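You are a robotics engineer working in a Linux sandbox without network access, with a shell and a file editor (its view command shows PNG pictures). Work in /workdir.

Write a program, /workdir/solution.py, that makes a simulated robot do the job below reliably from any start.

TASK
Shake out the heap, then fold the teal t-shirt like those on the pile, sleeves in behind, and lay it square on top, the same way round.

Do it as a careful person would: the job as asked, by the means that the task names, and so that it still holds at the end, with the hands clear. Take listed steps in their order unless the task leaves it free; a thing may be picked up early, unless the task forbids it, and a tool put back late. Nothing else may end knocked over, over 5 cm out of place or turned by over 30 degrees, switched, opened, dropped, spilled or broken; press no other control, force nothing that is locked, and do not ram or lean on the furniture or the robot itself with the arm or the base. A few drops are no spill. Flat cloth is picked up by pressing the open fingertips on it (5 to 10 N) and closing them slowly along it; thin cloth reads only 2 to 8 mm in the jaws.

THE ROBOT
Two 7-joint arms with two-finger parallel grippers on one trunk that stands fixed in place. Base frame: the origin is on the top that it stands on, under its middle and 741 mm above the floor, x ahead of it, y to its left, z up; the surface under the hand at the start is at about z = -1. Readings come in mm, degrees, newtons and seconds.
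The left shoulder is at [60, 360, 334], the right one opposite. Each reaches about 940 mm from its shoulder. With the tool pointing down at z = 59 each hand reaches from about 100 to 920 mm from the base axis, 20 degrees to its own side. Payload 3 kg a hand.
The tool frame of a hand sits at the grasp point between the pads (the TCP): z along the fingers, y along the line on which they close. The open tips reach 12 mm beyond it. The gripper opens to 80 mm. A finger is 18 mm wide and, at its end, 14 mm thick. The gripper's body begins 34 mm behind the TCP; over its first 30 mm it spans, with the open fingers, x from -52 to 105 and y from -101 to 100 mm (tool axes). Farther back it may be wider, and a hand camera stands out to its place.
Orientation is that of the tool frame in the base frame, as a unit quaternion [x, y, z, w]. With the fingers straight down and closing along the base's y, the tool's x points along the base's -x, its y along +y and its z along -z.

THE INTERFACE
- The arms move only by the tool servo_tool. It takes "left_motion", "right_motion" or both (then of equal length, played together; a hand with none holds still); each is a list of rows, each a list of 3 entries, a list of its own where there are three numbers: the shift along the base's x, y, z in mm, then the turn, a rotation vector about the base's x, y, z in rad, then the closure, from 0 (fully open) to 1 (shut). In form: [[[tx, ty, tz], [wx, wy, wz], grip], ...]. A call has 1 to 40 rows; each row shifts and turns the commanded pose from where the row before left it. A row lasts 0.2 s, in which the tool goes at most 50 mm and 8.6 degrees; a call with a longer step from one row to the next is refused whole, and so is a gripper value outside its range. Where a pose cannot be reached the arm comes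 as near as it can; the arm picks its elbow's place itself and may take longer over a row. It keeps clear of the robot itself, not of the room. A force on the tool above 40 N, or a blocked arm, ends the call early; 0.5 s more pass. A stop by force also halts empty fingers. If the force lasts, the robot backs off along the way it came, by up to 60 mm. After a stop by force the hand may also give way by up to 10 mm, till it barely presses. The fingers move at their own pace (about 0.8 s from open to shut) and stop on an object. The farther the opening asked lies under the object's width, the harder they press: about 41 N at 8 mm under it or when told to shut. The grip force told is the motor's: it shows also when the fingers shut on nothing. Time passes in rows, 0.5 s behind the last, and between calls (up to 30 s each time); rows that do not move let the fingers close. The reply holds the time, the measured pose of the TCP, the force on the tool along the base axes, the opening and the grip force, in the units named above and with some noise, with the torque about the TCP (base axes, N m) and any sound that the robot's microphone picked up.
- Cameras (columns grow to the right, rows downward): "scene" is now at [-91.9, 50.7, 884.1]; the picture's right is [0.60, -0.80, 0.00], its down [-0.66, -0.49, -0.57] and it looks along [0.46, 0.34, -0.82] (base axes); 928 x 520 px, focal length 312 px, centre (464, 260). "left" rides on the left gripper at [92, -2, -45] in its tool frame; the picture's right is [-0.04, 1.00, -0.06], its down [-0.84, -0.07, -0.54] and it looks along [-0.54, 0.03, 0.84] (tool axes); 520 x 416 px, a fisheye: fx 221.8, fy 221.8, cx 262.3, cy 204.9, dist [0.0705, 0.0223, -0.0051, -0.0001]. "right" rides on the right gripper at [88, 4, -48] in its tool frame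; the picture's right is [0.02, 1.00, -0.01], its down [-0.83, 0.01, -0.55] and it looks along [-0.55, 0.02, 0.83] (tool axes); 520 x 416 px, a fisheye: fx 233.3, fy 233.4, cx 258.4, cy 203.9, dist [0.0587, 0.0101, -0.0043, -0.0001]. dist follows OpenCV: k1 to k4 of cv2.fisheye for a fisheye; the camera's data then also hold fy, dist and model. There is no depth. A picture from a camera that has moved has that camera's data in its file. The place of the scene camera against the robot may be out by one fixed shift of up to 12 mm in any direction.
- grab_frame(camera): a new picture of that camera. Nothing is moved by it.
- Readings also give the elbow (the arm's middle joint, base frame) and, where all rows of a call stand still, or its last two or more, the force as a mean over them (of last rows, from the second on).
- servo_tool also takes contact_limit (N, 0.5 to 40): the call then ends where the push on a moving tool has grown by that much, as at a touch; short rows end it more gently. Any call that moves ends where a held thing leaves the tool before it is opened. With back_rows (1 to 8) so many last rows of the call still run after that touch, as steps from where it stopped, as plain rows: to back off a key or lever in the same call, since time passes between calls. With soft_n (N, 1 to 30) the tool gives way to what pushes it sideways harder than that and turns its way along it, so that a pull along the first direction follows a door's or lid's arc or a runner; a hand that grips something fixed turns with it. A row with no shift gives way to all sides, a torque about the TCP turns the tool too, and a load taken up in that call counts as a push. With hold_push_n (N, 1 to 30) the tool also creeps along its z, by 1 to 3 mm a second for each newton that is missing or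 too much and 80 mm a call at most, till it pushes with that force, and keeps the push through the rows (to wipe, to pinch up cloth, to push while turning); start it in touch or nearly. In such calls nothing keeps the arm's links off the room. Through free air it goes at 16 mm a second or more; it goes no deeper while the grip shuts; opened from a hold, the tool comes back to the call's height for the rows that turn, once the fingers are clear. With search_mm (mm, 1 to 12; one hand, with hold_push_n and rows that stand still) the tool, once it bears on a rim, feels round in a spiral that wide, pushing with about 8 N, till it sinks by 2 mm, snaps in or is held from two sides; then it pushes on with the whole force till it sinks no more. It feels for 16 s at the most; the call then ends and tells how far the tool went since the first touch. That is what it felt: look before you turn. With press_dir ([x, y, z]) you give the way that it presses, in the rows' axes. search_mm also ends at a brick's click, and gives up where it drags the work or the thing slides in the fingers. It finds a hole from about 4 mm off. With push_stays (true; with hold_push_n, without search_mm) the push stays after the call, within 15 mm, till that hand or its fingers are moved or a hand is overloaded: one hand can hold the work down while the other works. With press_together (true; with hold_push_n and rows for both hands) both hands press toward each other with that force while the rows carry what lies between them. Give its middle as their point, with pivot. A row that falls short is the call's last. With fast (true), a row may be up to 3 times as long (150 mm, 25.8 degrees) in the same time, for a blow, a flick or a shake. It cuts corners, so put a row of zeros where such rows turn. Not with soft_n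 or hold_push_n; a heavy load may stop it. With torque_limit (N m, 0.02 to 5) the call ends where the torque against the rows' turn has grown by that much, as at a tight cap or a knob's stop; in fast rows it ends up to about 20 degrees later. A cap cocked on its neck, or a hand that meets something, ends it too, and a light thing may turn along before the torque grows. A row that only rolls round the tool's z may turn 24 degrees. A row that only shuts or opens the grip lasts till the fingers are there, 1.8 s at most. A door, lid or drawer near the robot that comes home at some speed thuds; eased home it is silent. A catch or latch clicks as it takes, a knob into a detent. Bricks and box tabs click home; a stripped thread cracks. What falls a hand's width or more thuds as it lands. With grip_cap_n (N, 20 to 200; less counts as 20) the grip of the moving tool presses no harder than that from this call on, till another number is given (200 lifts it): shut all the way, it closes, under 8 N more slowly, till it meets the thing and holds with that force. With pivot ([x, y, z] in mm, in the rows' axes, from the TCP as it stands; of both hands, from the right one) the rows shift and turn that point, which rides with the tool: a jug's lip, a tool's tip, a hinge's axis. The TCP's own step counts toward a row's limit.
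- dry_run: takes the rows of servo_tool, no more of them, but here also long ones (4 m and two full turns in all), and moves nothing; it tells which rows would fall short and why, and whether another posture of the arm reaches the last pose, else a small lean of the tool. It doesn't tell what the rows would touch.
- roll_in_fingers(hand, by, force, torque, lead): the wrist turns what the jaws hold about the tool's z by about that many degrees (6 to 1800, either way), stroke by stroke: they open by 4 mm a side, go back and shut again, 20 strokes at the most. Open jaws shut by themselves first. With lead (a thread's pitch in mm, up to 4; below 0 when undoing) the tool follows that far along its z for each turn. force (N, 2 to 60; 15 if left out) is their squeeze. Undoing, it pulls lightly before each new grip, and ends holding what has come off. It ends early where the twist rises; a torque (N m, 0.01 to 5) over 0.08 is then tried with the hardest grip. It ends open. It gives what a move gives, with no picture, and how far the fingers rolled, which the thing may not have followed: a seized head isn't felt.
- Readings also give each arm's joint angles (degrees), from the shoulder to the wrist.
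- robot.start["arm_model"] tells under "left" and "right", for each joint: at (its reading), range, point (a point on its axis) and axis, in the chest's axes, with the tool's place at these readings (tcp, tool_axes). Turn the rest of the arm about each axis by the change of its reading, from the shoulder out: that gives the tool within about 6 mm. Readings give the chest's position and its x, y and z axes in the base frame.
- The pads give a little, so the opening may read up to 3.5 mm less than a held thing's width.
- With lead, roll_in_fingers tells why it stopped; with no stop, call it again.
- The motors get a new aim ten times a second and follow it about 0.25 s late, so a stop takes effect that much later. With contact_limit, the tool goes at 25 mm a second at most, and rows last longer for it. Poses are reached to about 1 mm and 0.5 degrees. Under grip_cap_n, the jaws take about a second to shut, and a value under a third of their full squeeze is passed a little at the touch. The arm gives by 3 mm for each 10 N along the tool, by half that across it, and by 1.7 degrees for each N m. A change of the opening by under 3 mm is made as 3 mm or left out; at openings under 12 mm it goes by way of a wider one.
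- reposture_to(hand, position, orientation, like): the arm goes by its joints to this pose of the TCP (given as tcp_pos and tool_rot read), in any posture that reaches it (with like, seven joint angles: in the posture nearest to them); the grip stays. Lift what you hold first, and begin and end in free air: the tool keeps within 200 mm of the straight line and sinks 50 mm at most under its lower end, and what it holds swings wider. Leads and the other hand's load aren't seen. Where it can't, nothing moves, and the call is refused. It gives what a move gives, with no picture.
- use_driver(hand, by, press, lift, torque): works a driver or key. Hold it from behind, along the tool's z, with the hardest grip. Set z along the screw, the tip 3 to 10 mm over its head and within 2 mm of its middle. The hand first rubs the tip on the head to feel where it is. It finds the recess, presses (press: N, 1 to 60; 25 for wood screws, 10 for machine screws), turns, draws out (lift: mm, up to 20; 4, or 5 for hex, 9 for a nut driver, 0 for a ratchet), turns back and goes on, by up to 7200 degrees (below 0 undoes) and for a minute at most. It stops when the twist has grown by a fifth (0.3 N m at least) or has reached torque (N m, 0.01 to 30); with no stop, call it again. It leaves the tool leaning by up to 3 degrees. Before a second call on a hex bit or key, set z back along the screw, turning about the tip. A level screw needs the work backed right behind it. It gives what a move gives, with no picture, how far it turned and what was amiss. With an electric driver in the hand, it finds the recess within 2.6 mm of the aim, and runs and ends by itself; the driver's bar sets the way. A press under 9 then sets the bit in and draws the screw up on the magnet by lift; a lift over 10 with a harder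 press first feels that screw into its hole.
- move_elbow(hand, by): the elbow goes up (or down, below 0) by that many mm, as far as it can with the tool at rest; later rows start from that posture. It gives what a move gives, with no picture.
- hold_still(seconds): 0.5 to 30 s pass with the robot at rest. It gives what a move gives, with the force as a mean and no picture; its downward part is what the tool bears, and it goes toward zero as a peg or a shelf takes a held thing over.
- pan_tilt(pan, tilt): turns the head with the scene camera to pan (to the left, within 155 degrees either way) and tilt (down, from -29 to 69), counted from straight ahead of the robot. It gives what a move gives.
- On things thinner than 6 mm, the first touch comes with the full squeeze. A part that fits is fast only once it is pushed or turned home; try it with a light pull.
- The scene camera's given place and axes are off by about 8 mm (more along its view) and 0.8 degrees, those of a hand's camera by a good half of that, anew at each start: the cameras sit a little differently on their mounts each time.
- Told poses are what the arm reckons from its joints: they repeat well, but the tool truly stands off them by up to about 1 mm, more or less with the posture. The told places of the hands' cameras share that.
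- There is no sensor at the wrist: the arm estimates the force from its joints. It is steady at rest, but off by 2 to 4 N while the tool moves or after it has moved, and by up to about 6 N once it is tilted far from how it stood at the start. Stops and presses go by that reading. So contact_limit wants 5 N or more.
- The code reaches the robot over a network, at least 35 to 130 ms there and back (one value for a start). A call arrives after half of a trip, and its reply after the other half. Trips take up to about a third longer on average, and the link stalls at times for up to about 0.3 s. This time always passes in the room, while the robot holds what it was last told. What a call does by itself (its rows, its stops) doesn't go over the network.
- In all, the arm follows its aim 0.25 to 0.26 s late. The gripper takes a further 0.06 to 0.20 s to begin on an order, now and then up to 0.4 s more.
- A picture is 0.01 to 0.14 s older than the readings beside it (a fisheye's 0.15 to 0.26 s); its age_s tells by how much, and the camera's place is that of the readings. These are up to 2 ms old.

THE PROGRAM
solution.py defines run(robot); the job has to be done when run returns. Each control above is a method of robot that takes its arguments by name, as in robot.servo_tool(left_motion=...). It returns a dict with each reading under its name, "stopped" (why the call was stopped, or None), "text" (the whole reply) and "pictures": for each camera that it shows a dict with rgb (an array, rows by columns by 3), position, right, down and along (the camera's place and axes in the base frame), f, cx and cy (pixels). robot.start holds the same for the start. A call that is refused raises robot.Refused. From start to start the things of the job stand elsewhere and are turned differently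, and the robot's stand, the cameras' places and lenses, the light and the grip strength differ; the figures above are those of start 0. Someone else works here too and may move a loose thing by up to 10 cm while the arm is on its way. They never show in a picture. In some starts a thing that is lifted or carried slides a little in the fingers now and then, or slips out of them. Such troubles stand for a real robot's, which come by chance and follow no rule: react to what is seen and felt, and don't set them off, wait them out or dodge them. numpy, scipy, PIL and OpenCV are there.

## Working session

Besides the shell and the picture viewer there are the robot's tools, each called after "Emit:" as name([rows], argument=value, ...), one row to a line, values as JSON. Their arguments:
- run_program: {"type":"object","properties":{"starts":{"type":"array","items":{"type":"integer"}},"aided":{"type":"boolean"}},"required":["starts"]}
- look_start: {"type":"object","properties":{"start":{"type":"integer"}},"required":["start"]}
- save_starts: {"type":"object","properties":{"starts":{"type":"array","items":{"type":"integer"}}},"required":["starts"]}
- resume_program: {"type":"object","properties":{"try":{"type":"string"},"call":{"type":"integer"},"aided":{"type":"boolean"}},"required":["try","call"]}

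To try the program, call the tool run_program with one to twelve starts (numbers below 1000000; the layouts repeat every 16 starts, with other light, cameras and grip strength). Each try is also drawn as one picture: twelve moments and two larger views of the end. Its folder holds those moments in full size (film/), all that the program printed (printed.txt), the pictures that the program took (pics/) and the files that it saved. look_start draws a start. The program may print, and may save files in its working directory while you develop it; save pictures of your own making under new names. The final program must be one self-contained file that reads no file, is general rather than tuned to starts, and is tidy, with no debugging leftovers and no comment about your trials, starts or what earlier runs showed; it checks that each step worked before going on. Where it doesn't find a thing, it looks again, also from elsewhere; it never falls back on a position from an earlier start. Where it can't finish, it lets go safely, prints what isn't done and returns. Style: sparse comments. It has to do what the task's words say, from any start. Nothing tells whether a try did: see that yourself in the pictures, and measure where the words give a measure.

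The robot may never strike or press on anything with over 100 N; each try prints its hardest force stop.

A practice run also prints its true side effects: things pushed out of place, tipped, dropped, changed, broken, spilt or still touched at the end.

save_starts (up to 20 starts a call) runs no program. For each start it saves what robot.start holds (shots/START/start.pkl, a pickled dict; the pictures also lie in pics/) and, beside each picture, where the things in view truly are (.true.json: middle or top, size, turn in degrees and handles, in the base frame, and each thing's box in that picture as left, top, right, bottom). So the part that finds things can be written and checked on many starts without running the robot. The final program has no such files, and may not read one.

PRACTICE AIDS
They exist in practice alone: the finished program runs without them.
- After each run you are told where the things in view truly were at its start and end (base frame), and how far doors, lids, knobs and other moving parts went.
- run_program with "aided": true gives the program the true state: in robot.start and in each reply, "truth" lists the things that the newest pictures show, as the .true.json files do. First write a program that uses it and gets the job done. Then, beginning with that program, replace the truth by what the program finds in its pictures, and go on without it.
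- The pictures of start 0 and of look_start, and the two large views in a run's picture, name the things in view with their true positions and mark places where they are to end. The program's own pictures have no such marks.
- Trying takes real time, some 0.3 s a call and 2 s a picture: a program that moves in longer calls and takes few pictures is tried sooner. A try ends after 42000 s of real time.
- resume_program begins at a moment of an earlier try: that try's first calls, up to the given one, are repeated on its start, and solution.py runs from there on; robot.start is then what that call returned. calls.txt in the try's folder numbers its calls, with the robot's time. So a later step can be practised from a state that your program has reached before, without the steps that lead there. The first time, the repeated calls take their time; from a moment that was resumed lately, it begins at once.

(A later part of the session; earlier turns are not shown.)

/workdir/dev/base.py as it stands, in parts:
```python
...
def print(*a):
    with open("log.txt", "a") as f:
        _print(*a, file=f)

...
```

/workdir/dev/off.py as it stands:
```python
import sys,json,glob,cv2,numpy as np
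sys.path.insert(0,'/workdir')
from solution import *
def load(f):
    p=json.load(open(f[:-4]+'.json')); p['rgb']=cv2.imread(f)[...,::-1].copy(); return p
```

Emit:
run_program(starts=[1012,1013,1014,1015,1016,1017,1018,1019,1020,1021,1022,1023])

```text
start 1012: the program ran to its end; ended at 297 s after 140 calls; force stops 0; side effects: none; picture: runs/101_start1012/film.png
truly, at the start (base frame, mm): teal t-shirt middle [388.0, 273.0, 24.0], its own corners (two of the hem, then the upper outer ends) [[312.0, 253.0, -6.0], [381.0, 276.0, -6.0], [456.0, 186.0, -6.0], [320.0, 338.0, -6.0]], the middle of its top edge [475.0, 268.0, -2.0], 21% lying open; quarter marker middle [361.0, 502.0, 8.0], turned 82.0 degrees; quarter marker middle [320.0, 508.0, 8.0], turned 82.0 degrees; hour marker middle [356.0, 462.0, 8.0], turned 82.0 degrees; hour marker middle [314.0, 468.0, 8.0], turned 82.0 degrees; hour marker middle [367.0, 541.0, 8.0], turned 82.0 degrees; hour marker middle [326.0, 547.0, 8.0], turned 82.0 degrees; hour hand middle [409.0, 511.0, 10.0], turned 172.0 degrees; hour marker middle [373.0, 581.0, 8.0], turned 82.0 degrees; hour marker middle [331.0, 587.0, 8.0], turned 82.0 degrees; centre cap middle [461.0, 518.0, 12.0], turned 82.0 degrees; quarter marker middle [379.0, 620.0, 8.0], turned 82.0 degrees; quarter marker middle [337.0, 626.0, 8.0], turned 82.0 degrees; clock parts board middle [445.0, 550.0, 1.0], turned -98.0 degrees; dial nut middle [469.0, 577.0, 10.0], turned 82.0 degrees; minute hand middle [425.0, 622.0, 10.0], turned 172.0 degrees
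truly, at the end (base frame, mm): teal t-shirt middle [142.0, 557.0, 34.0], its own corners (two of the hem, then the upper outer ends) [[241.0, 606.0, 32.0], [225.0, 493.0, 33.0], [181.0, 594.0, 21.0], [149.0, 513.0, 26.0]], the middle of its top edge [246.0, 544.0, 34.0], 25% lying open; folded teal t-shirt middle [158.0, 563.0, 16.0]; folded teal t-shirt middle [165.0, 569.0, 0.0]; hour marker middle [331.0, 587.0, 8.0], turned 82.0 degrees; quarter marker middle [337.0, 626.0, 8.0], turned 82.0 degrees; hour marker middle [326.0, 547.0, 8.0], turned 82.0 degrees; hour marker middle [343.0, 666.0, 8.0], turned 82.0 degrees; quarter marker middle [320.0, 508.0, 8.0], turned 82.0 degrees; hour marker middle [373.0, 581.0, 8.0], turned 82.0 degrees; quarter marker middle [379.0, 620.0, 8.0], turned 82.0 degrees; hour marker middle [314.0, 468.0, 8.0], turned 82.0 degrees; hour marker middle [367.0, 541.0, 8.0], turned 82.0 degrees; yellow towel middle [392.0, -436.0, 17.0], its own corners [[301.0, -385.0, 14.0], [347.0, -494.0, -7.0], [492.0, -435.0, -7.0], [341.0, -362.0, -7.0]], 19% lying open; quarter marker middle [361.0, 502.0, 8.0], turned 82.0 degrees; hour marker middle [356.0, 462.0, 8.0], turned 82.0 degrees; minute hand middle [425.0, 622.0, 10.0], turned 172.0 degrees
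The shirt lies folded on the pile.

start 1013: the program ran to its end; ended at 309 s after 138 calls; force stops 0; side effects: none; picture: runs/101_start1013/film.png
truly, at the start (base frame, mm): teal t-shirt middle [483.0, 270.0, 25.0], its own corners (two of the hem, then the upper outer ends) [[409.0, 297.0, -5.0], [478.0, 276.0, -5.0], [489.0, 160.0, -5.0], [463.0, 362.0, -5.0]], the middle of its top edge [551.0, 216.0, -1.0], 20% lying open; quarter marker middle [351.0, 490.0, 9.0], turned 83.0 degrees; hour marker middle [356.0, 529.0, 9.0], turned 83.0 degrees; hour hand middle [399.0, 499.0, 11.0], turned 173.0 degrees; hour marker middle [347.0, 450.0, 9.0], turned 83.0 degrees; quarter marker middle [310.0, 495.0, 9.0], turned 83.0 degrees; hour marker middle [315.0, 534.0, 9.0], turned 83.0 degrees; hour marker middle [361.0, 569.0, 9.0], turned 83.0 degrees; hour marker middle [305.0, 455.0, 9.0], turned 83.0 degrees; centre cap middle [450.0, 508.0, 12.0], turned 83.0 degrees; hour marker middle [319.0, 574.0, 9.0], turned 83.0 degrees; clock parts board middle [434.0, 540.0, 2.0], turned -97.0 degrees; quarter marker middle [366.0, 609.0, 9.0], turned 83.0 degrees; dial nut middle [458.0, 567.0, 11.0], turned 83.0 degrees; quarter marker middle [324.0, 614.0, 9.0], turned 83.0 degrees; minute hand middle [413.0, 612.0, 11.0], turned 173.0 degrees
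truly, at the end (base frame, mm): teal t-shirt middle [137.0, 552.0, 34.0], its own corners (two of the hem, then the upper outer ends) [[232.0, 599.0, 29.0], [211.0, 507.0, 24.0], [169.0, 591.0, 24.0], [164.0, 503.0, 39.0]], the middle of its top edge [236.0, 531.0, 30.0], 23% lying open; folded teal t-shirt middle [145.0, 555.0, 15.0]; folded teal t-shirt middle [151.0, 561.0, 1.0]; hour marker middle [319.0, 574.0, 9.0], turned 83.0 degrees; quarter marker middle [324.0, 614.0, 9.0], turned 83.0 degrees; hour marker middle [315.0, 534.0, 9.0], turned 83.0 degrees; hour marker middle [329.0, 653.0, 9.0], turned 83.0 degrees; quarter marker middle [310.0, 495.0, 9.0], turned 83.0 degrees; hour marker middle [361.0, 569.0, 9.0], turned 83.0 degrees; quarter marker middle [366.0, 609.0, 9.0], turned 83.0 degrees; hour marker middle [356.0, 529.0, 9.0], turned 83.0 degrees; hour marker middle [305.0, 455.0, 9.0], turned 83.0 degrees; yellow towel middle [403.0, -448.0, 18.0], its own corners [[310.0, -398.0, 15.0], [359.0, -506.0, -6.0], [503.0, -444.0, -6.0], [350.0, -375.0, -6.0]], 19% lying open; quarter marker middle [351.0, 490.0, 9.0], turned 83.0 degrees; hour marker middle [347.0, 450.0, 9.0], turned 83.0 degrees; minute hand middle [413.0, 612.0, 11.0], turned 173.0 degrees
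The shirt lies folded on the pile.

start 1014: the program ran to its end; ended at 292 s after 139 calls; force stops 0; side effects: none; picture: runs/101_start1014/film.png
truly, at the start (base frame, mm): teal t-shirt middle [467.0, 243.0, 26.0], its own corners (two of the hem, then the upper outer ends) [[388.0, 254.0, -5.0], [461.0, 248.0, -5.0], [497.0, 137.0, -5.0], [428.0, 329.0, -5.0]], the middle of its top edge [545.0, 205.0, -1.0], 21% lying open; quarter marker middle [321.0, 491.0, 10.0], turned 86.0 degrees; hour marker middle [318.0, 451.0, 10.0], turned 86.0 degrees; quarter marker middle [279.0, 493.0, 10.0], turned 86.0 degrees; hour marker middle [323.0, 530.0, 10.0], turned 86.0 degrees; hour marker middle [276.0, 453.0, 10.0], turned 86.0 degrees; hour marker middle [281.0, 533.0, 10.0], turned 86.0 degrees; hour hand middle [367.0, 503.0, 11.0], turned 176.0 degrees; hour marker middle [326.0, 570.0, 10.0], turned 86.0 degrees; hour marker middle [284.0, 573.0, 10.0], turned 86.0 degrees; centre cap middle [418.0, 514.0, 13.0], turned 86.0 degrees; quarter marker middle [328.0, 610.0, 10.0], turned 86.0 degrees; clock parts board middle [400.0, 546.0, 3.0], turned -94.0 degrees; quarter marker middle [286.0, 613.0, 10.0], turned 86.0 degrees; dial nut middle [422.0, 574.0, 11.0], turned 86.0 degrees; minute hand middle [375.0, 616.0, 11.0], turned 176.0 degrees
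truly, at the end (base frame, mm): teal t-shirt middle [92.0, 602.0, 34.0], its own corners (two of the hem, then the upper outer ends) [[186.0, 658.0, 31.0], [166.0, 561.0, 27.0], [117.0, 643.0, 22.0], [91.0, 582.0, 31.0]], the middle of its top edge [200.0, 614.0, 29.0], 25% lying open; folded teal t-shirt middle [107.0, 609.0, 16.0]; folded teal t-shirt middle [112.0, 616.0, 1.0]; hour marker middle [289.0, 653.0, 10.0], turned 86.0 degrees; quarter marker middle [286.0, 613.0, 10.0], turned 86.0 degrees; hour marker middle [284.0, 573.0, 10.0], turned 86.0 degrees; hour marker middle [281.0, 533.0, 10.0], turned 86.0 degrees; hour marker middle [331.0, 650.0, 10.0], turned 86.0 degrees; yellow towel middle [426.0, -442.0, 18.0], its own corners [[331.0, -398.0, 16.0], [386.0, -503.0, -5.0], [526.0, -432.0, -5.0], [370.0, -372.0, -5.0]], 19% lying open; quarter marker middle [328.0, 610.0, 10.0], turned 86.0 degrees; hour marker middle [326.0, 570.0, 10.0], turned 86.0 degrees; quarter marker middle [279.0, 493.0, 10.0], turned 86.0 degrees; hour marker middle [323.0, 530.0, 10.0], turned 86.0 degrees; minute hand middle [375.0, 616.0, 11.0], turned 176.0 degrees; hour marker middle [276.0, 453.0, 10.0], turned 86.0 degrees; quarter marker middle [321.0, 491.0, 10.0], turned 86.0 degrees
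The shirt lies folded on the pile.

start 1015: the program ran to its end; ended at 331 s after 150 calls; force stops 0; side effects: none; picture: runs/101_start1015/film.png
truly, at the start (base frame, mm): teal t-shirt middle [375.0, 449.0, 28.0], its own corners (two of the hem, then the upper outer ends) [[299.0, 426.0, -2.0], [368.0, 451.0, -2.0], [446.0, 365.0, -3.0], [304.0, 511.0, -3.0]], the middle of its top edge [462.0, 447.0, 2.0], 21% lying open; hour marker middle [212.0, 636.0, 12.0], turned 96.0 degrees; centre cap middle [300.0, 717.0, 15.0], turned 96.0 degrees; yellow towel middle [476.0, -223.0, 21.0], its own corners [[374.0, -197.0, 18.0], [447.0, -290.0, -3.0], [573.0, -196.0, -3.0], [408.0, -165.0, -3.0]], 19% lying open; hour hand middle [252.0, 697.0, 13.0], turned -174.0 degrees; quarter marker middle [208.0, 676.0, 12.0], turned 96.0 degrees; hour marker middle [170.0, 632.0, 12.0], turned 96.0 degrees
truly, at the end (base frame, mm): teal t-shirt middle [-21.0, 687.0, 38.0], its own corners (two of the hem, then the upper outer ends) [[64.0, 753.0, 38.0], [75.0, 644.0, 38.0], [-4.0, 752.0, 26.0], [-10.0, 657.0, 30.0]], the middle of its top edge [90.0, 699.0, 36.0], 27% lying open; hour marker middle [157.0, 751.0, 12.0], turned 96.0 degrees; quarter marker middle [153.0, 791.0, 12.0], turned 96.0 degrees; hour marker middle [162.0, 711.0, 12.0], turned 96.0 degrees; hour marker middle [148.0, 830.0, 12.0], turned 96.0 degrees; quarter marker middle [166.0, 671.0, 12.0], turned 96.0 degrees; hour marker middle [170.0, 632.0, 12.0], turned 96.0 degrees; hour marker middle [199.0, 755.0, 12.0], turned 96.0 degrees; quarter marker middle [194.0, 795.0, 12.0], turned 96.0 degrees; hour marker middle [203.0, 716.0, 12.0], turned 96.0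 degrees; hour marker middle [190.0, 835.0, 12.0], turned 96.0 degrees; quarter marker middle [208.0, 676.0, 12.0], turned 96.0 degrees; hour marker middle [212.0, 636.0, 12.0], turned 96.0 degrees; minute hand middle [239.0, 809.0, 13.0], turned -174.0 degrees; hour hand middle [252.0, 697.0, 13.0], turned -174.0 degrees; clock parts board middle [277.0, 744.0, 5.0], turned -84.0 degrees
The shirt lies folded on the pile.

start 1016: the program ran to its end; ended at 294 s after 146 calls; force stops 0; side effects: none; picture: runs/101_start1016/film.png
truly, at the start (base frame, mm): teal t-shirt middle [411.0, 272.0, 23.0], its own corners (two of the hem, then the upper outer ends) [[337.0, 302.0, -7.0], [406.0, 279.0, -7.0], [413.0, 162.0, -7.0], [393.0, 365.0, -7.0]], the middle of its top edge [477.0, 216.0, -3.0], 21% lying open; centre cap middle [364.0, 552.0, 10.0], turned 81.0 degrees; dial nut middle [373.0, 611.0, 9.0], turned 81.0 degrees; clock movement middle [448.0, 615.0, 23.0], turned -99.0 degrees; hour hand middle [312.0, 545.0, 9.0], turned 171.0 degrees; clock parts board middle [349.0, 584.0, 0.0], turned -99.0 degrees; rubber washer middle [382.0, 670.0, 8.0], turned 81.0 degrees; quarter marker middle [264.0, 537.0, 7.0], turned 81.0 degrees; hour marker middle [271.0, 576.0, 7.0], turned 81.0 degrees; hour marker middle [258.0, 497.0, 7.0], turned 81.0 degrees; hour marker middle [277.0, 616.0, 7.0], turned 81.0 degrees; minute hand middle [330.0, 657.0, 9.0], turned 171.0 degrees; quarter marker middle [283.0, 656.0, 7.0], turned 81.0 degrees; quarter marker middle [223.0, 543.0, 7.0], turned 81.0 degrees; hour marker middle [229.0, 583.0, 7.0], turned 81.0 degrees; hour marker middle [217.0, 504.0, 7.0], turned 81.0 degrees
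truly, at the end (base frame, mm): teal t-shirt middle [30.0, 633.0, 32.0], its own corners (two of the hem, then the upper outer ends) [[116.0, 692.0, 35.0], [99.0, 577.0, 37.0], [63.0, 681.0, 22.0], [38.0, 607.0, 25.0]], the middle of its top edge [146.0, 636.0, 30.0], 26% lying open; folded teal t-shirt middle [56.0, 630.0, 14.0]; folded teal t-shirt middle [63.0, 635.0, -1.0]; quarter marker middle [241.0, 662.0, 7.0], turned 81.0 degrees; hour marker middle [248.0, 702.0, 7.0], turned 81.0 degrees; hour marker middle [235.0, 623.0, 7.0], turned 81.0 degrees; hour marker middle [229.0, 583.0, 7.0], turned 81.0 degrees; yellow towel middle [285.0, -401.0, 16.0], its own corners [[194.0, -349.0, 13.0], [239.0, -458.0, -8.0], [385.0, -401.0, -8.0], [235.0, -327.0, -8.0]], 19% lying open; quarter marker middle [223.0, 543.0, 7.0], turned 81.0 degrees; quarter marker middle [283.0, 656.0, 7.0], turned 81.0 degrees; hour marker middle [289.0, 695.0, 7.0], turned 81.0 degrees; hour marker middle [277.0, 616.0, 7.0], turned 81.0 degrees; hour marker middle [271.0, 576.0, 7.0], turned 81.0 degrees; hour marker middle [217.0, 504.0, 7.0], turned 81.0 degrees; quarter marker middle [264.0, 537.0, 7.0], turned 81.0 degrees; minute hand middle [330.0, 657.0, 9.0], turned 171.0 degrees
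The shirt lies folded on the pile.

start 1017: the program ran to its end; ended at 364 s after 160 calls; force stops 0; side effects: none; picture: runs/101_start1017/film.png
truly, at the start (base frame, mm): teal t-shirt middle [447.0, 231.0, 32.0], its own corners (two of the hem, then the upper outer ends) [[370.0, 250.0, 1.0], [442.0, 237.0, 1.0], [465.0, 123.0, 1.0], [417.0, 321.0, 1.0]], the middle of its top edge [520.0, 185.0, 5.0], 20% lying open; centre cap middle [383.0, 494.0, 19.0], turned 82.0 degrees; hour hand middle [332.0, 487.0, 17.0], turned 172.0 degrees; quarter marker middle [284.0, 478.0, 16.0], turned 82.0 degrees; hour marker middle [290.0, 518.0, 16.0], turned 82.0 degrees; dial nut middle [392.0, 553.0, 17.0], turned 82.0 degrees; hour marker middle [278.0, 439.0, 16.0], turned 82.0 degrees; hour marker middle [295.0, 557.0, 16.0], turned 82.0 degrees; clock parts board middle [368.0, 526.0, 9.0], turned -98.0 degrees; quarter marker middle [242.0, 484.0, 16.0], turned 82.0 degrees; hour marker middle [248.0, 524.0, 16.0], turned 82.0 degrees; hour marker middle [236.0, 445.0, 16.0], turned 82.0 degrees; quarter marker middle [301.0, 597.0, 16.0], turned 82.0 degrees; hour marker middle [254.0, 563.0, 16.0], turned 82.0 degrees; minute hand middle [348.0, 599.0, 17.0], turned 172.0 degrees; clock movement middle [466.0, 557.0, 32.0], turned -98.0 degrees
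truly, at the end (base frame, mm): teal t-shirt middle [53.0, 562.0, 42.0], its own corners (two of the hem, then the upper outer ends) [[157.0, 599.0, 45.0], [134.0, 490.0, 42.0], [88.0, 612.0, 30.0], [48.0, 528.0, 41.0]], the middle of its top edge [157.0, 535.0, 41.0], 25% lying open; folded teal t-shirt middle [73.0, 568.0, 24.0]; folded teal t-shirt middle [81.0, 573.0, 8.0]; quarter marker middle [260.0, 603.0, 16.0], turned 82.0 degrees; hour marker middle [254.0, 563.0, 16.0], turned 82.0 degrees; hour marker middle [266.0, 643.0, 16.0], turned 82.0 degrees; hour marker middle [248.0, 524.0, 16.0], turned 82.0 degrees; yellow towel middle [313.0, -460.0, 24.0], its own corners [[221.0, -408.0, 22.0], [268.0, -517.0, 1.0], [413.0, -459.0, 1.0], [262.0, -386.0, 1.0]], 19% lying open; quarter marker middle [242.0, 484.0, 16.0], turned 82.0 degrees; quarter marker middle [301.0, 597.0, 16.0], turned 82.0 degrees; hour marker middle [295.0, 557.0, 16.0], turned 82.0 degrees; hour marker middle [307.0, 636.0, 16.0], turned 82.0 degrees; hour marker middle [290.0, 518.0, 16.0], turned 82.0 degrees; hour marker middle [236.0, 445.0, 16.0], turned 82.0 degrees; quarter marker middle [284.0, 478.0, 16.0], turned 82.0 degrees; minute hand middle [348.0, 599.0, 17.0], turned 172.0 degrees
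The shirt lies folded on the pile.

start 1018: the program ran to its end; ended at 313 s after 145 calls; force stops 0; side effects: none; picture: runs/101_start1018/film.png
truly, at the start (base frame, mm): teal t-shirt middle [331.0, 378.0, 22.0], its own corners (two of the hem, then the upper outer ends) [[256.0, 353.0, -9.0], [324.0, 380.0, -9.0], [404.0, 295.0, -9.0], [259.0, 438.0, -9.0]], the middle of its top edge [418.0, 378.0, -5.0], 21% lying open; centre cap middle [214.0, 629.0, 9.0], turned 99.0 degrees; clock movement middle [275.0, 714.0, 22.0], turned -81.0 degrees; dial nut middle [205.0, 688.0, 7.0], turned 99.0 degrees; hour hand middle [167.0, 607.0, 7.0], turned -171.0 degrees
truly, at the end (base frame, mm): teal t-shirt middle [-103.0, 651.0, 31.0], its own corners (two of the hem, then the upper outer ends) [[-21.0, 732.0, 31.0], [-8.0, 614.0, 29.0], [-80.0, 707.0, 20.0], [-72.0, 604.0, 29.0]], the middle of its top edge [4.0, 671.0, 29.0], 27% lying open; folded teal t-shirt middle [-93.0, 652.0, 13.0]; folded teal t-shirt middle [-88.0, 660.0, -3.0]; hour marker middle [58.0, 737.0, 6.0], turned 99.0 degrees; quarter marker middle [64.0, 697.0, 6.0], turned 99.0 degrees; hour marker middle [70.0, 658.0, 6.0], turned 99.0 degrees; hour marker middle [76.0, 618.0, 6.0], turned 99.0 degrees; hour marker middle [100.0, 743.0, 6.0], turned 99.0 degrees; quarter marker middle [106.0, 703.0, 6.0], turned 99.0 degrees; hour marker middle [112.0, 664.0, 6.0], turned 99.0 degrees; quarter marker middle [82.0, 579.0, 6.0], turned 99.0 degrees; hour marker middle [118.0, 624.0, 6.0], turned 99.0 degrees; yellow towel middle [424.0, -305.0, 13.0], its own corners [[321.0, -283.0, 10.0], [397.0, -372.0, -9.0], [519.0, -274.0, -9.0], [354.0, -248.0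, -9.0]], 19% lying open; hour marker middle [88.0, 539.0, 6.0], turned 99.0 degrees; minute hand middle [150.0, 719.0, 7.0], turned -171.0 degrees; quarter marker middle [124.0, 585.0, 6.0], turned 99.0 degrees
The shirt lies folded on the pile.

start 1019: the program ran to its end; ended at 363 s after 167 calls; force stops 0; side effects: none; picture: runs/101_start1019/film.png
truly, at the start (base frame, mm): teal t-shirt middle [338.0, 477.0, 23.0], its own corners (two of the hem, then the upper outer ends) [[262.0, 454.0, -7.0], [330.0, 479.0, -7.0], [409.0, 393.0, -8.0], [267.0, 539.0, -8.0]], the middle of its top edge [424.0, 475.0, -4.0], 20% lying open; centre cap middle [184.0, 664.0, 10.0], turned 103.0 degrees; hour marker middle [107.0, 574.0, 7.0], turned 103.0 degrees; hour hand middle [139.0, 639.0, 8.0], turned -167.0 degrees; quarter marker middle [98.0, 613.0, 7.0], turned 103.0 degrees; hour marker middle [66.0, 564.0, 7.0], turned 103.0 degrees; dial nut middle [170.0, 722.0, 9.0], turned 103.0 degrees; clock movement middle [238.0, 754.0, 23.0], turned -77.0 degrees; hour marker middle [89.0, 651.0, 7.0], turned 103.0 degrees; clock parts board middle [158.0, 689.0, 0.0], turned -77.0 degrees; quarter marker middle [57.0, 603.0, 7.0], turned 103.0 degrees
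truly, at the end (base frame, mm): teal t-shirt middle [-119.0, 642.0, 34.0], its own corners (two of the hem, then the upper outer ends) [[-53.0, 725.0, 27.0], [-54.0, 578.0, 43.0], [-102.0, 684.0, 27.0], [-119.0, 616.0, 29.0]], the middle of its top edge [-17.0, 675.0, 34.0], 27% lying open; folded teal t-shirt middle [-119.0, 640.0, 15.0]; folded teal t-shirt middle [-115.0, 647.0, -1.0]; quarter marker middle [29.0, 720.0, 7.0], turned 103.0 degrees; hour marker middle [20.0, 758.0, 7.0], turned 103.0 degrees; hour marker middle [38.0, 681.0, 7.0], turned 103.0 degrees; hour marker middle [48.0, 642.0, 7.0], turned 103.0 degrees; quarter marker middle [70.0, 729.0, 7.0], turned 103.0 degrees; hour marker middle [61.0, 768.0, 7.0], turned 103.0 degrees; quarter marker middle [57.0, 603.0, 7.0], turned 103.0 degrees; hour marker middle [79.0, 690.0, 7.0], turned 103.0 degrees; hour marker middle [89.0, 651.0, 7.0], turned 103.0 degrees; hour marker middle [66.0, 564.0, 7.0], turned 103.0 degrees; quarter marker middle [98.0, 613.0, 7.0], turned 103.0 degrees; minute hand middle [113.0, 748.0, 8.0], turned -167.0 degrees; hour marker middle [107.0, 574.0, 7.0], turned 103.0 degrees
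The shirt lies folded on the pile.

start 1020: the program ran to its end; ended at 303 s after 142 calls; force stops 0; side effects: none; picture: runs/101_start1020/film.png
truly, at the start (base frame, mm): teal t-shirt middle [369.0, 353.0, 30.0], its own corners (two of the hem, then the upper outer ends) [[294.0, 326.0, 0.0], [361.0, 355.0, 0.0], [443.0, 272.0, -1.0], [295.0, 411.0, -1.0]], the middle of its top edge [455.0, 354.0, 3.0], 20% lying open; centre cap middle [293.0, 626.0, 17.0], turned 94.0 degrees; hour hand middle [244.0, 609.0, 15.0], turned -176.0 degrees; clock movement middle [361.0, 706.0, 30.0], turned -86.0 degrees; dial nut middle [289.0, 686.0, 16.0], turned 94.0 degrees; hour marker middle [202.0, 550.0, 14.0], turned 94.0 degrees; quarter marker middle [199.0, 590.0, 14.0], turned 94.0 degrees; clock parts board middle [271.0, 655.0, 7.0], turned -86.0 degrees; hour marker middle [197.0, 630.0, 14.0], turned 94.0 degrees; rubber washer middle [285.0, 746.0, 14.0], turned 94.0 degrees; hour marker middle [194.0, 669.0, 14.0], turned 94.0 degrees; hour marker middle [160.0, 547.0, 14.0], turned 94.0 degrees; quarter marker middle [158.0, 587.0, 14.0], turned 94.0 degrees; minute hand middle [236.0, 721.0, 15.0], turned -176.0 degrees; hour marker middle [155.0, 627.0, 14.0], turned 94.0 degrees; quarter marker middle [191.0, 709.0, 14.0], turned 94.0 degrees
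truly, at the end (base frame, mm): teal t-shirt middle [-36.0, 653.0, 39.0], its own corners (two of the hem, then the upper outer ends) [[35.0, 724.0, 41.0], [56.0, 633.0, 40.0], [-36.0, 707.0, 29.0], [3.0, 611.0, 35.0]], the middle of its top edge [70.0, 661.0, 38.0], 25% lying open; folded teal t-shirt middle [-14.0, 654.0, 21.0]; quarter marker middle [149.0, 706.0, 14.0], turned 94.0 degrees; hour marker middle [146.0, 746.0, 14.0], turned 94.0 degrees; hour marker middle [152.0, 667.0, 14.0], turned 94.0 degrees; hour marker middle [155.0, 627.0, 14.0], turned 94.0 degrees; quarter marker middle [191.0, 709.0, 14.0], turned 94.0 degrees; quarter marker middle [158.0, 587.0, 14.0], turned 94.0 degrees; hour marker middle [188.0, 749.0, 14.0], turned 94.0 degrees; hour marker middle [194.0, 669.0, 14.0], turned 94.0 degrees; hour marker middle [197.0, 630.0, 14.0], turned 94.0 degrees; hour marker middle [160.0, 547.0, 14.0], turned 94.0 degrees; yellow towel middle [430.0, -320.0, 23.0], its own corners [[329.0, -289.0, 20.0], [398.0, -386.0, -1.0], [527.0, -297.0, -1.0], [364.0, -259.0, -1.0]], 19% lying open; quarter marker middle [199.0, 590.0, 14.0], turned 94.0 degrees; minute hand middle [236.0, 721.0, 15.0], turned -176.0 degrees; hour marker middle [202.0, 550.0, 14.0], turned 94.0 degrees
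The shirt lies folded on the pile.

start 1021: the program ran to its end; ended at 291 s after 142 calls; force stops 0; side effects: none; picture: runs/101_start1021/film.png
truly, at the start (base frame, mm): teal t-shirt middle [387.0, 326.0, 28.0], its own corners (two of the hem, then the upper outer ends) [[309.0, 343.0, -2.0], [381.0, 332.0, -2.0], [407.0, 218.0, -3.0], [355.0, 415.0, -3.0]], the middle of its top edge [461.0, 282.0, 1.0], 21% lying open; hour marker middle [262.0, 551.0, 12.0], turned 83.0 degrees; quarter marker middle [267.0, 591.0, 12.0], turned 83.0 degrees; hour marker middle [221.0, 556.0, 12.0], turned 83.0 degrees; hour hand middle [314.0, 601.0, 13.0], turned 173.0 degrees; centre cap middle [366.0, 610.0, 15.0], turned 83.0 degrees; quarter marker middle [225.0, 596.0, 12.0], turned 83.0 degrees; hour marker middle [272.0, 631.0, 12.0], turned 83.0 degrees; hour marker middle [230.0, 636.0, 12.0], turned 83.0 degrees; clock parts board middle [349.0, 642.0, 5.0], turned -97.0 degrees; hour marker middle [276.0, 670.0, 12.0], turned 83.0 degrees; dial nut middle [373.0, 669.0, 14.0], turned 83.0 degrees; hour marker middle [234.0, 675.0, 12.0], turned 83.0 degrees; quarter marker middle [281.0, 710.0, 12.0], turned 83.0 degrees; clock movement middle [447.0, 676.0, 28.0], turned -97.0 degrees; quarter marker middle [239.0, 715.0, 12.0], turned 83.0 degrees
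truly, at the end (base frame, mm): teal t-shirt middle [45.0, 632.0, 38.0], its own corners (two of the hem, then the upper outer ends) [[130.0, 686.0, 39.0], [97.0, 553.0, 42.0], [84.0, 674.0, 25.0], [54.0, 569.0, 37.0]], the middle of its top edge [165.0, 621.0, 38.0], 28% lying open; hour marker middle [234.0, 675.0, 12.0], turned 83.0 degrees; hour marker middle [230.0, 636.0, 12.0], turned 83.0 degrees; quarter marker middle [239.0, 715.0, 12.0], turned 83.0 degrees; quarter marker middle [225.0, 596.0, 12.0], turned 83.0 degrees; hour marker middle [244.0, 755.0, 12.0], turned 83.0 degrees; hour marker middle [221.0, 556.0, 12.0], turned 83.0 degrees; hour marker middle [276.0, 670.0, 12.0], turned 83.0 degrees; hour marker middle [272.0, 631.0, 12.0], turned 83.0 degrees; yellow towel middle [325.0, -347.0, 19.0], its own corners [[230.0, -299.0, 15.0], [282.0, -404.0, -3.0], [425.0, -342.0, -3.0], [272.0, -273.0, -3.0]], 19% lying open; quarter marker middle [281.0, 710.0, 12.0], turned 83.0 degrees; quarter marker middle [267.0, 591.0, 12.0], turned 83.0 degrees; hour marker middle [285.0, 750.0, 12.0], turned 83.0 degrees; hour marker middle [262.0, 551.0, 12.0], turned 83.0 degrees; hour hand middle [314.0, 601.0, 13.0], turned 173.0 degrees; minute hand middle [327.0, 714.0, 13.0], turned 173.0 degrees
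The shirt lies folded on the pile.

start 1022: the program ran to its end; ended at 301 s after 142 calls; force stops 0; side effects: none; picture: runs/101_start1022/film.png
truly, at the start (base frame, mm): teal t-shirt middle [290.0, 431.0, 22.0], its own corners (two of the hem, then the upper outer ends) [[212.0, 418.0, -8.0], [283.0, 434.0, -8.0], [351.0, 339.0, -9.0], [227.0, 501.0, -9.0]], the middle of its top edge [376.0, 419.0, -5.0], 20% lying open; hour marker middle [151.0, 544.0, 6.0], turned 98.0 degrees; centre cap middle [237.0, 627.0, 9.0], turned 98.0 degrees; hour hand middle [189.0, 606.0, 7.0], turned -172.0 degrees; quarter marker middle [146.0, 584.0, 6.0], turned 98.0 degrees; hour marker middle [109.0, 539.0, 6.0], turned 98.0 degrees; quarter marker middle [104.0, 578.0, 6.0], turned 98.0 degrees; hour marker middle [140.0, 624.0, 6.0], turned 98.0 degrees; dial nut middle [229.0, 686.0, 8.0], turned 98.0 degrees; yellow towel middle [434.0, -309.0, 14.0], its own corners [[331.0, -285.0, 12.0], [406.0, -377.0, -9.0], [529.0, -280.0, -9.0], [364.0, -252.0, -9.0]], 19% lying open; clock parts board middle [213.0, 654.0, -1.0], turned -82.0 degrees; clock movement middle [299.0, 711.0, 22.0], turned -82.0 degrees; hour marker middle [99.0, 618.0, 6.0], turned 98.0 degrees; hour marker middle [135.0, 663.0, 6.0], turned 98.0 degrees
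truly, at the end (base frame, mm): teal t-shirt middle [-68.0, 565.0, 30.0], its own corners (two of the hem, then the upper outer ends) [[14.0, 631.0, 30.0], [23.0, 523.0, 29.0], [-36.0, 609.0, 19.0], [-55.0, 526.0, 27.0]], the middle of its top edge [37.0, 587.0, 27.0], 27% lying open; folded teal t-shirt middle [-60.0, 565.0, 12.0]; hour marker middle [93.0, 658.0, 6.0], turned 98.0 degrees; hour marker middle [99.0, 618.0, 6.0], turned 98.0 degrees; quarter marker middle [88.0, 697.0, 6.0], turned 98.0 degrees; quarter marker middle [104.0, 578.0, 6.0], turned 98.0 degrees; hour marker middle [82.0, 737.0, 6.0], turned 98.0 degrees; hour marker middle [109.0, 539.0, 6.0], turned 98.0 degrees; hour marker middle [135.0, 663.0, 6.0], turned 98.0 degrees; hour marker middle [140.0, 624.0, 6.0], turned 98.0 degrees; quarter marker middle [129.0, 703.0, 6.0], turned 98.0 degrees; quarter marker middle [146.0, 584.0, 6.0], turned 98.0 degrees; hour marker middle [124.0, 743.0, 6.0], turned 98.0 degrees; yellow towel middle [434.0, -309.0, 15.0], its own corners [[332.0, -282.0, 15.0], [406.0, -377.0, -9.0], [529.0, -280.0, -9.0], [365.0, -250.0, -9.0]], 19% lying open; hour marker middle [151.0, 544.0, 6.0], turned 98.0 degrees; hour hand middle [189.0, 606.0, 7.0], turned -172.0 degrees
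The shirt lies folded on the pile.

start 1023: the program ran to its end; ended at 298 s after 137 calls; force stops 0; side effects: none; picture: runs/101_start1023/film.png
truly, at the start (base frame, mm): teal t-shirt middle [418.0, 235.0, 30.0], its own corners (two of the hem, then the upper outer ends) [[339.0, 243.0, -1.0], [412.0, 239.0, -1.0], [451.0, 129.0, -1.0], [376.0, 319.0, -1.0]], the middle of its top edge [497.0, 199.0, 3.0], 21% lying open; clock movement middle [446.0, 514.0, 30.0], turned -98.0 degrees; dial nut middle [371.0, 509.0, 15.0], turned 82.0 degrees; centre cap middle [363.0, 450.0, 17.0], turned 82.0 degrees; rubber washer middle [380.0, 569.0, 14.0], turned 82.0 degrees; hour hand middle [312.0, 442.0, 15.0], turned 172.0 degrees; minute hand middle [327.0, 554.0, 15.0], turned 172.0 degrees; clock parts board middle [347.0, 482.0, 7.0], turned -98.0 degrees; hour marker middle [275.0, 512.0, 14.0], turned 82.0 degrees; hour marker middle [269.0, 473.0, 14.0], turned 82.0 degrees; quarter marker middle [280.0, 552.0, 14.0], turned 82.0 degrees; quarter marker middle [264.0, 433.0, 14.0], turned 82.0 degrees; hour marker middle [286.0, 592.0, 14.0], turned 82.0 degrees; hour marker middle [258.0, 393.0, 14.0], turned 82.0 degrees; clock leaflet middle [644.0, 692.0, 131.0], turned -99.0 degrees; hour marker middle [233.0, 518.0, 14.0], turned 82.0 degrees
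truly, at the end (base frame, mm): teal t-shirt middle [37.0, 568.0, 38.0], its own corners (two of the hem, then the upper outer ends) [[131.0, 615.0, 33.0], [113.0, 510.0, 35.0], [65.0, 621.0, 26.0], [39.0, 541.0, 40.0]], the middle of its top edge [149.0, 554.0, 37.0], 26% lying open; folded teal t-shirt middle [60.0, 569.0, 20.0]; folded teal t-shirt middle [67.0, 575.0, 5.0]; hour marker middle [244.0, 597.0, 14.0], turned 82.0 degrees; quarter marker middle [239.0, 558.0, 14.0], turned 82.0 degrees; hour marker middle [233.0, 518.0, 14.0], turned 82.0 degrees; yellow towel middle [280.0, -487.0, 22.0], its own corners [[189.0, -433.0, 20.0], [234.0, -543.0, -1.0], [380.0, -487.0, -1.0], [230.0, -412.0, -1.0]], 19% lying open; hour marker middle [228.0, 478.0, 14.0], turned 82.0 degrees; hour marker middle [286.0, 592.0, 14.0], turned 82.0 degrees; quarter marker middle [280.0, 552.0, 14.0], turned 82.0 degrees; hour marker middle [275.0, 512.0, 14.0], turned 82.0 degrees; quarter marker middle [222.0, 439.0, 14.0], turned 82.0 degrees; hour marker middle [269.0, 473.0, 14.0], turned 82.0 degrees; minute hand middle [327.0, 554.0, 15.0], turned 172.0 degrees; hour marker middle [217.0, 399.0, 14.0], turned 82.0 degrees; quarter marker middle [264.0, 433.0, 14.0], turned 82.0 degrees
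The shirt lies folded on the pile.
```

```bash
cd /workdir && python3 dev/ev.py 101 4
```

```text
1012 pile 210x183 thick 19 print [-2. -9.] shown 0.97 extent [-114. -105.] [102.  83.]
1013 pile 211x185 thick 24 print [ 8. -2.] shown 0.95 extent [-103.  -96.] [108.  85.]
1014 pile 211x183 thick 24 print [3. 3.] shown 0.93 extent [-115.  -99.] [103.  84.]
1015 pile 210x183 thick 19 print [ 5. -6.] shown 0.98 extent [-116.  -88.] [113. 100.]
1016 pile 213x184 thick 22 print [-8. 10.] shown 0.96 extent [-130.  -90.] [105.  90.]
1017 pile 210x182 thick 22 print [ -7. -16.] shown 0.99 extent [-119. -101.] [106.  84.]
1018 pile 210x181 thick 21 print [1. 3.] shown 1.00 extent [-112.  -95.] [110.  86.]
1019 pile 211x182 thick 23 print [ 15. -12.] shown 0.95 extent [-106.  -99.] [130.  97.]
1020 pile 211x183 thick 17 print [-8. -0.] shown 0.95 extent [-114.  -88.] [103.  92.]
1021 pile 211x184 thick 21 print [11.  6.] shown 0.96 extent [-118.  -93.] [118.  93.]
1022 pile 211x184 thick 17 print [4. 5.] shown 1.00 extent [-110.  -98.] [116.  93.]
1023 pile 212x184 thick 20 print [-4. -0.] shown 0.96 extent [-127.  -96.] [104.  86.]
```

View /tmp/a.png

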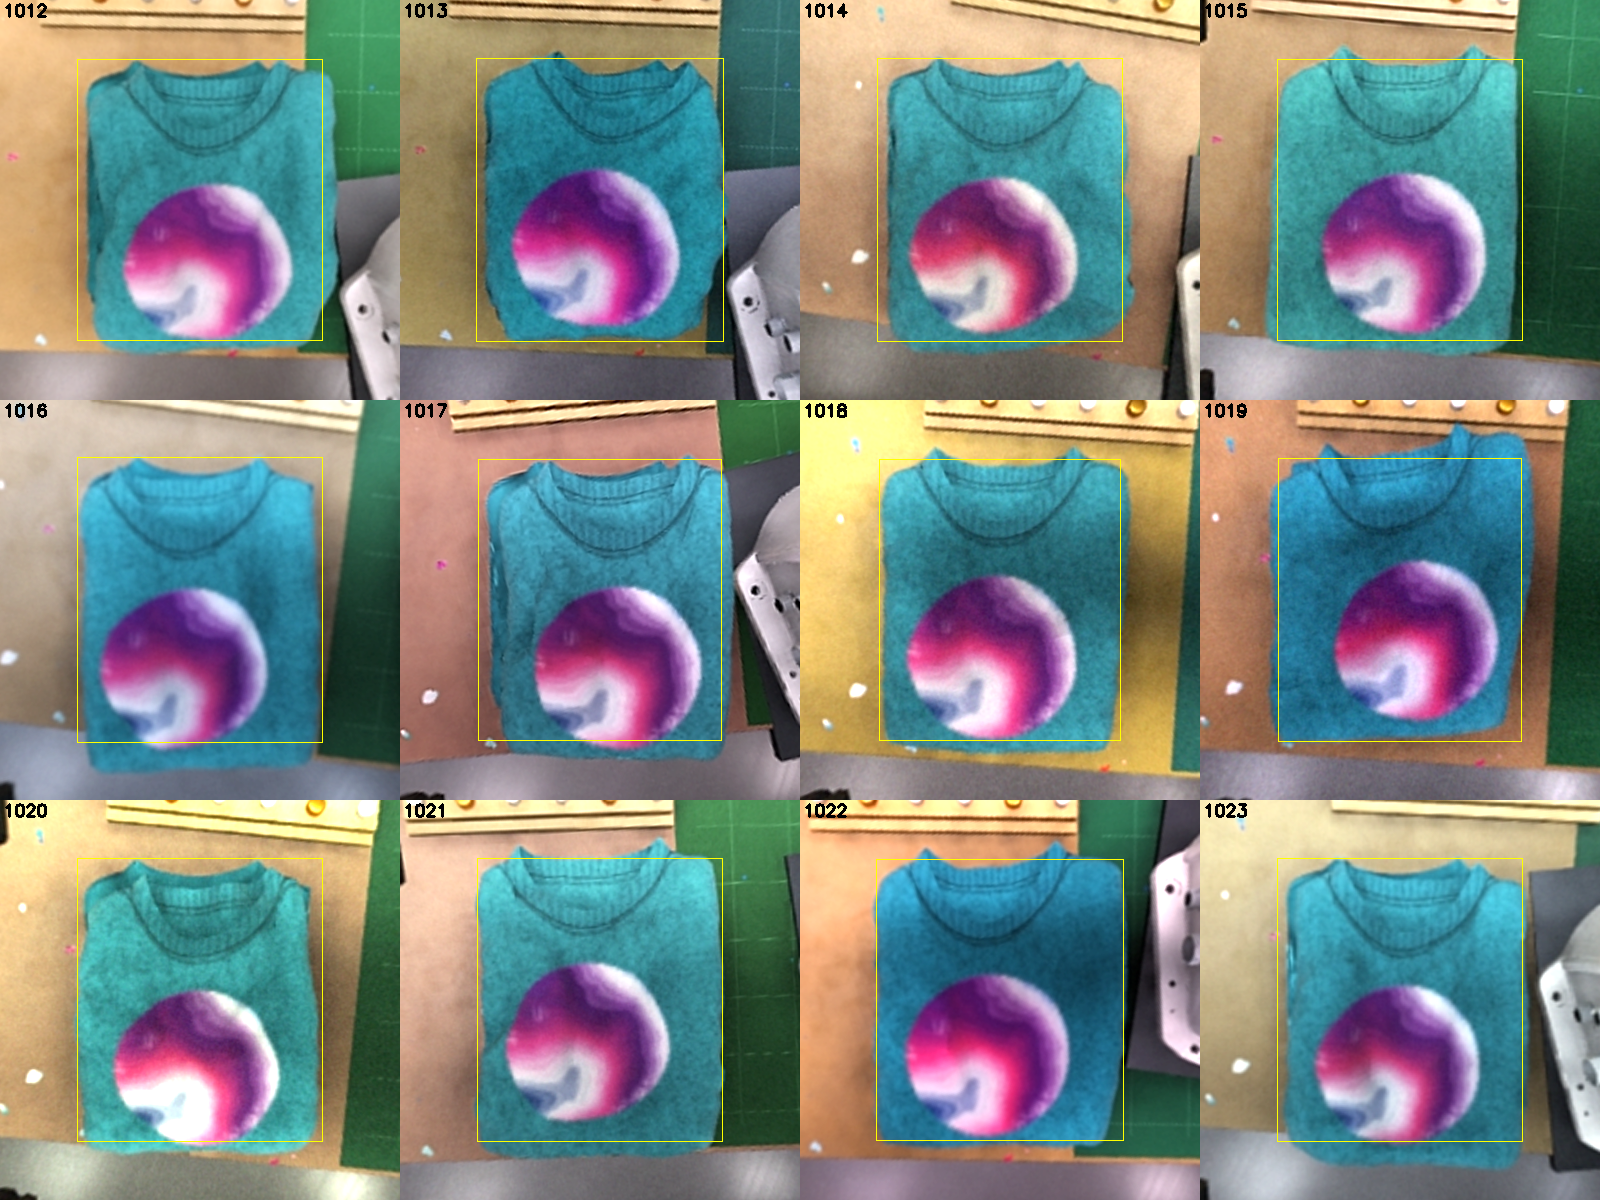

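```bash
cd /workdir && cp /tmp/a.png /tmp/end101.png && python3 dev/ev.py 077,078,082,088 8 > /tmp/ev_aided.txt 2>/tmp/err.txt; tail -2 /tmp/err.txt; python3 - <<'E'
import re,glob,numpy as np
ev={l.split()[0]:[float(x) for x in re.findall(r'-?\d+\.?\d*',l.split('extent')[1])] for l in open('/tmp/ev_aided.txt')}
rows=[];up=[];low=[];own=[]
def box(c):
    k=c[:4]; f=k[k[:,0]<0]; n=k[k[:,0]>0]; o=k[k[:,1]>0]; i=k[k[:,1]<0]
    return [f[:,0].min(),f[:,0].mean(),n[:,0].max(),n[:,0].mean(),i[:,1].min(),i[:,1].mean(),o[:,1].max(),o[:,1].mean()]
P=lambda t:np.array(re.findall(r'\((-?\d+),(-?\d+),(-?\d+)\)',t),float)
for d in sorted(sum([glob.glob(f'runs/{r}*') for r in ('077','078','082','088')],[])):
    s=d.split('start')[1]; L=open(d+'/log.txt').read().splitlines()
    pr=[i for i,l in enumerate(L) if l.startswith('print')]
    if not pr: continue
    c=P([l for l in L if l.startswith('   truth')][-1]); b=box(c); own.append(b)
    if s in ev: rows.append([ev[s][0],b[0]])
    k=max(i for i,l in enumerate(L) if 'lay_on_pile<' in l)
    tab=float([l for l in L if l.startswith('survey')][-1].split()[1])
    T=[(float(l.split('top')[1])-tab,P(l)) for l in L[k:] if 'piletruth' in l]
    u=[c for z,c in T if z>27]; l=[c for z,c in T if z<=27]
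    if u: up.append(box(u[-1]))
    if l: low.append(box(l[-1]))
print('        fold min/mean, shoulder max/mean, inner min/mean, outer max/mean')
for n,a in (('ours',own),('upper',up),('lower',low)):
    a=np.array(a); print(n,len(a),a.mean(0).round(),a.std(0).round())
R=np.array(rows); print('picture minus truth at the fold end',(R[:,0]-R[:,1]).mean().round(1),(R[:,0]-R[:,1]).std().round(1),len(R)); print(R[np.argsort(R[:,0])][:8].tolist())
E
```

```text
        fold min/mean, shoulder max/mean, inner min/mean, outer max/mean
ours 39 [-113. -108.   94.   90.  -89.  -84.   87.   83.] [4. 5. 6. 5. 8. 7. 9. 9.]
upper 39 [-113. -112.   91.   90.  -94.  -83.   91.   79.] [3. 3. 3. 3. 4. 4. 4. 4.]
lower 39 [-109. -105.  104.   97.  -92.  -76.   89.   82.] [ 3.  3. 10.  6.  4.  4.  8.  7.]
picture minus truth at the fold end -2.5 5.8 39
[[-123.0, -111.0], [-123.0, -121.0], [-122.0, -111.0], [-122.0, -115.0], [-121.0, -118.0], [-121.0, -118.0], [-120.0, -112.0], [-120.0, -120.0]]
```

View /workdir/runs/101_start1019/film.png

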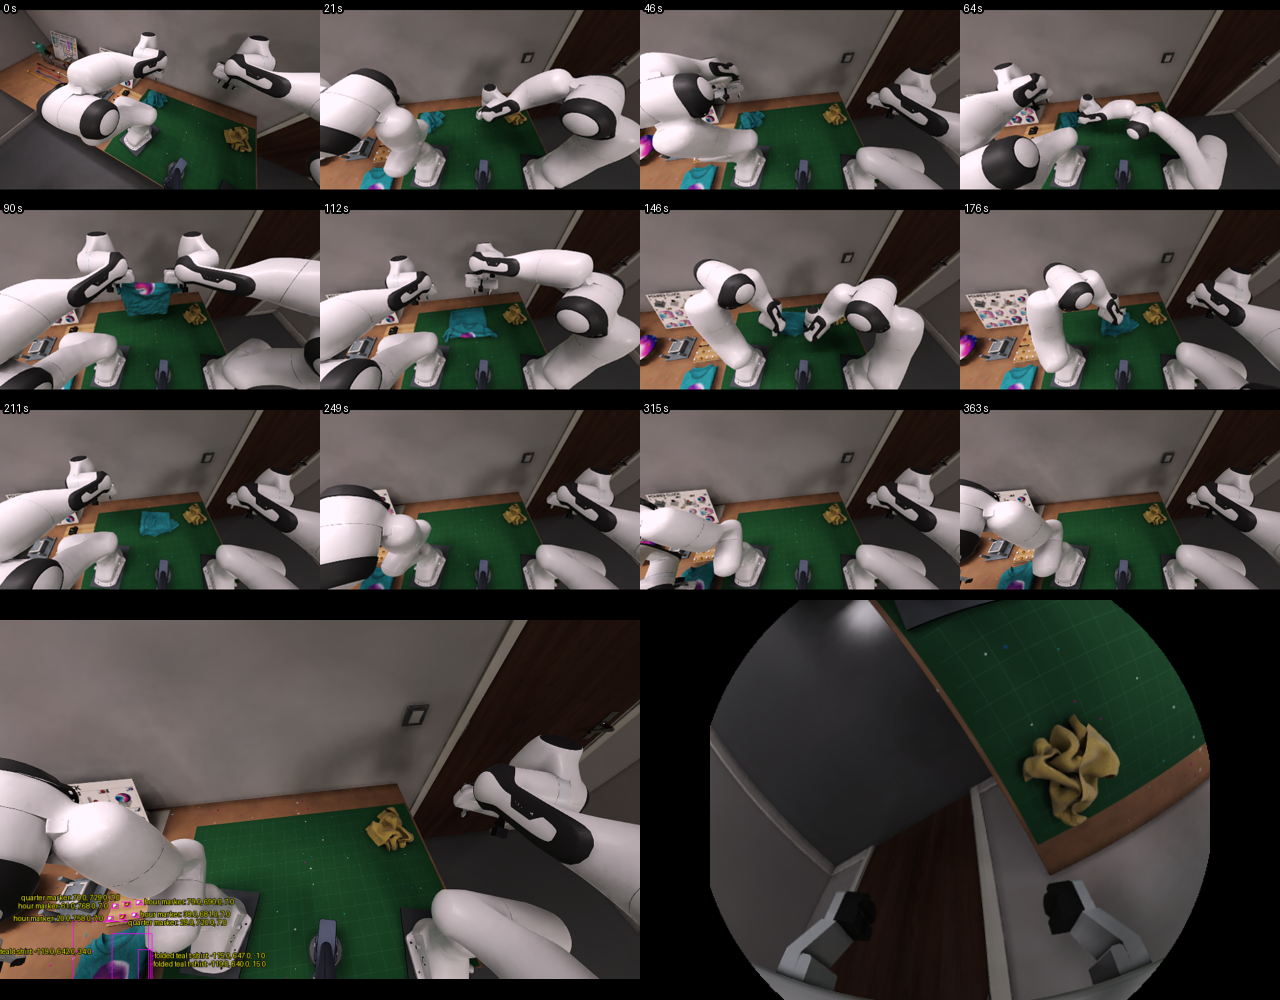

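```bash
cd /workdir && cmp solution.py runs/101_start1019/solution.py && echo identical; python3 dev/lint.py; grep -nE "dbg|DBG|note\(|open\(|imread|imwrite|truth|/workdir" solution.py; grep -nE "^(import|from) " solution.py; grep -n "#" solution.py | grep -v -- "----" | sed 's/.*#/#/'; tail -36 solution.py; cat runs/101_*/printed.txt | sort | uniq -c
```

```text
identical
unused globals set()
2:import re
3:from contextlib import suppress
4:from itertools import permutations, product
6:import cv2
7:import numpy as np
8:from scipy import ndimage
9:from scipy.spatial.transform import Rotation as Rot
# mm to a pixel in plan views
# diameter of the print on the chest
# Outermost points of gripper, camera and wrist, in the tool frame.
# bare table between the mat and the wall
# hem to collar
# opening for a pinch
# between the arms
# pairs of corners
# the distance of the hands, while the shirt lies as they shook it out
# how far the sleeves have to reach from the middle
# middle of the wrist's range
# it hung by its hem
# the right hand makes room
# or an elbow would swing round behind its shoulder
# left and right have to change places
# The hands close in before they rise, or the hem would stay stretched over the fingers.
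# one layer of a sleeve has slack in it
# a slow finger would drag the edge along
# more than the uppermost layer
# at first the top rolls on beyond the pull
# a pleat hides part of the print
            elif out > far:
                self.draw_top(out - 20, -0.8 * out)
            else:
                return

    def smooth(self):
        try:
            self.pat()
        except Setback:
            self.let_go()
        along, out, shown, overhang = self.inspect()
        if max(abs(along), abs(out)) > 30 or overhang > 35 or shown < 0.7:
            raise Rumpled("the shirt does not lie square on the pile")


def run(robot):
    job = Job(robot)
    steps = [(job.survey, "finding the mat"), (job.measure_pile, "finding the pile"),
             (job.fold_hem, "shaking out and halving the shirt"), (job.fold_first_side, "folding the first side"),
             (job.fold_second_side, "folding the second side"), (job.stack, "laying it on the pile"),
             (job.square_up, "squaring it"), (job.smooth, "smoothing it")]
    at, failed = 0, []
    while at < len(steps) and len(failed) < 8:
        try:
            steps[at][0]()
            at += 1
        except (Setback, robot.Refused) as trouble:
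            print(f"Setback in {steps[at][1]}: {trouble}")
            job.let_go()
            failed.append(at)
            if isinstance(trouble, Rumpled) or failed[-3:] == [at] * 3:
                at = min(at, 2)
    if at < len(steps):
        print("Not done:", ", ".join(name for _, name in steps[at:]))
    else:
        print("The shirt lies folded on the pile.")
     12 The shirt lies folded on the pile.
```

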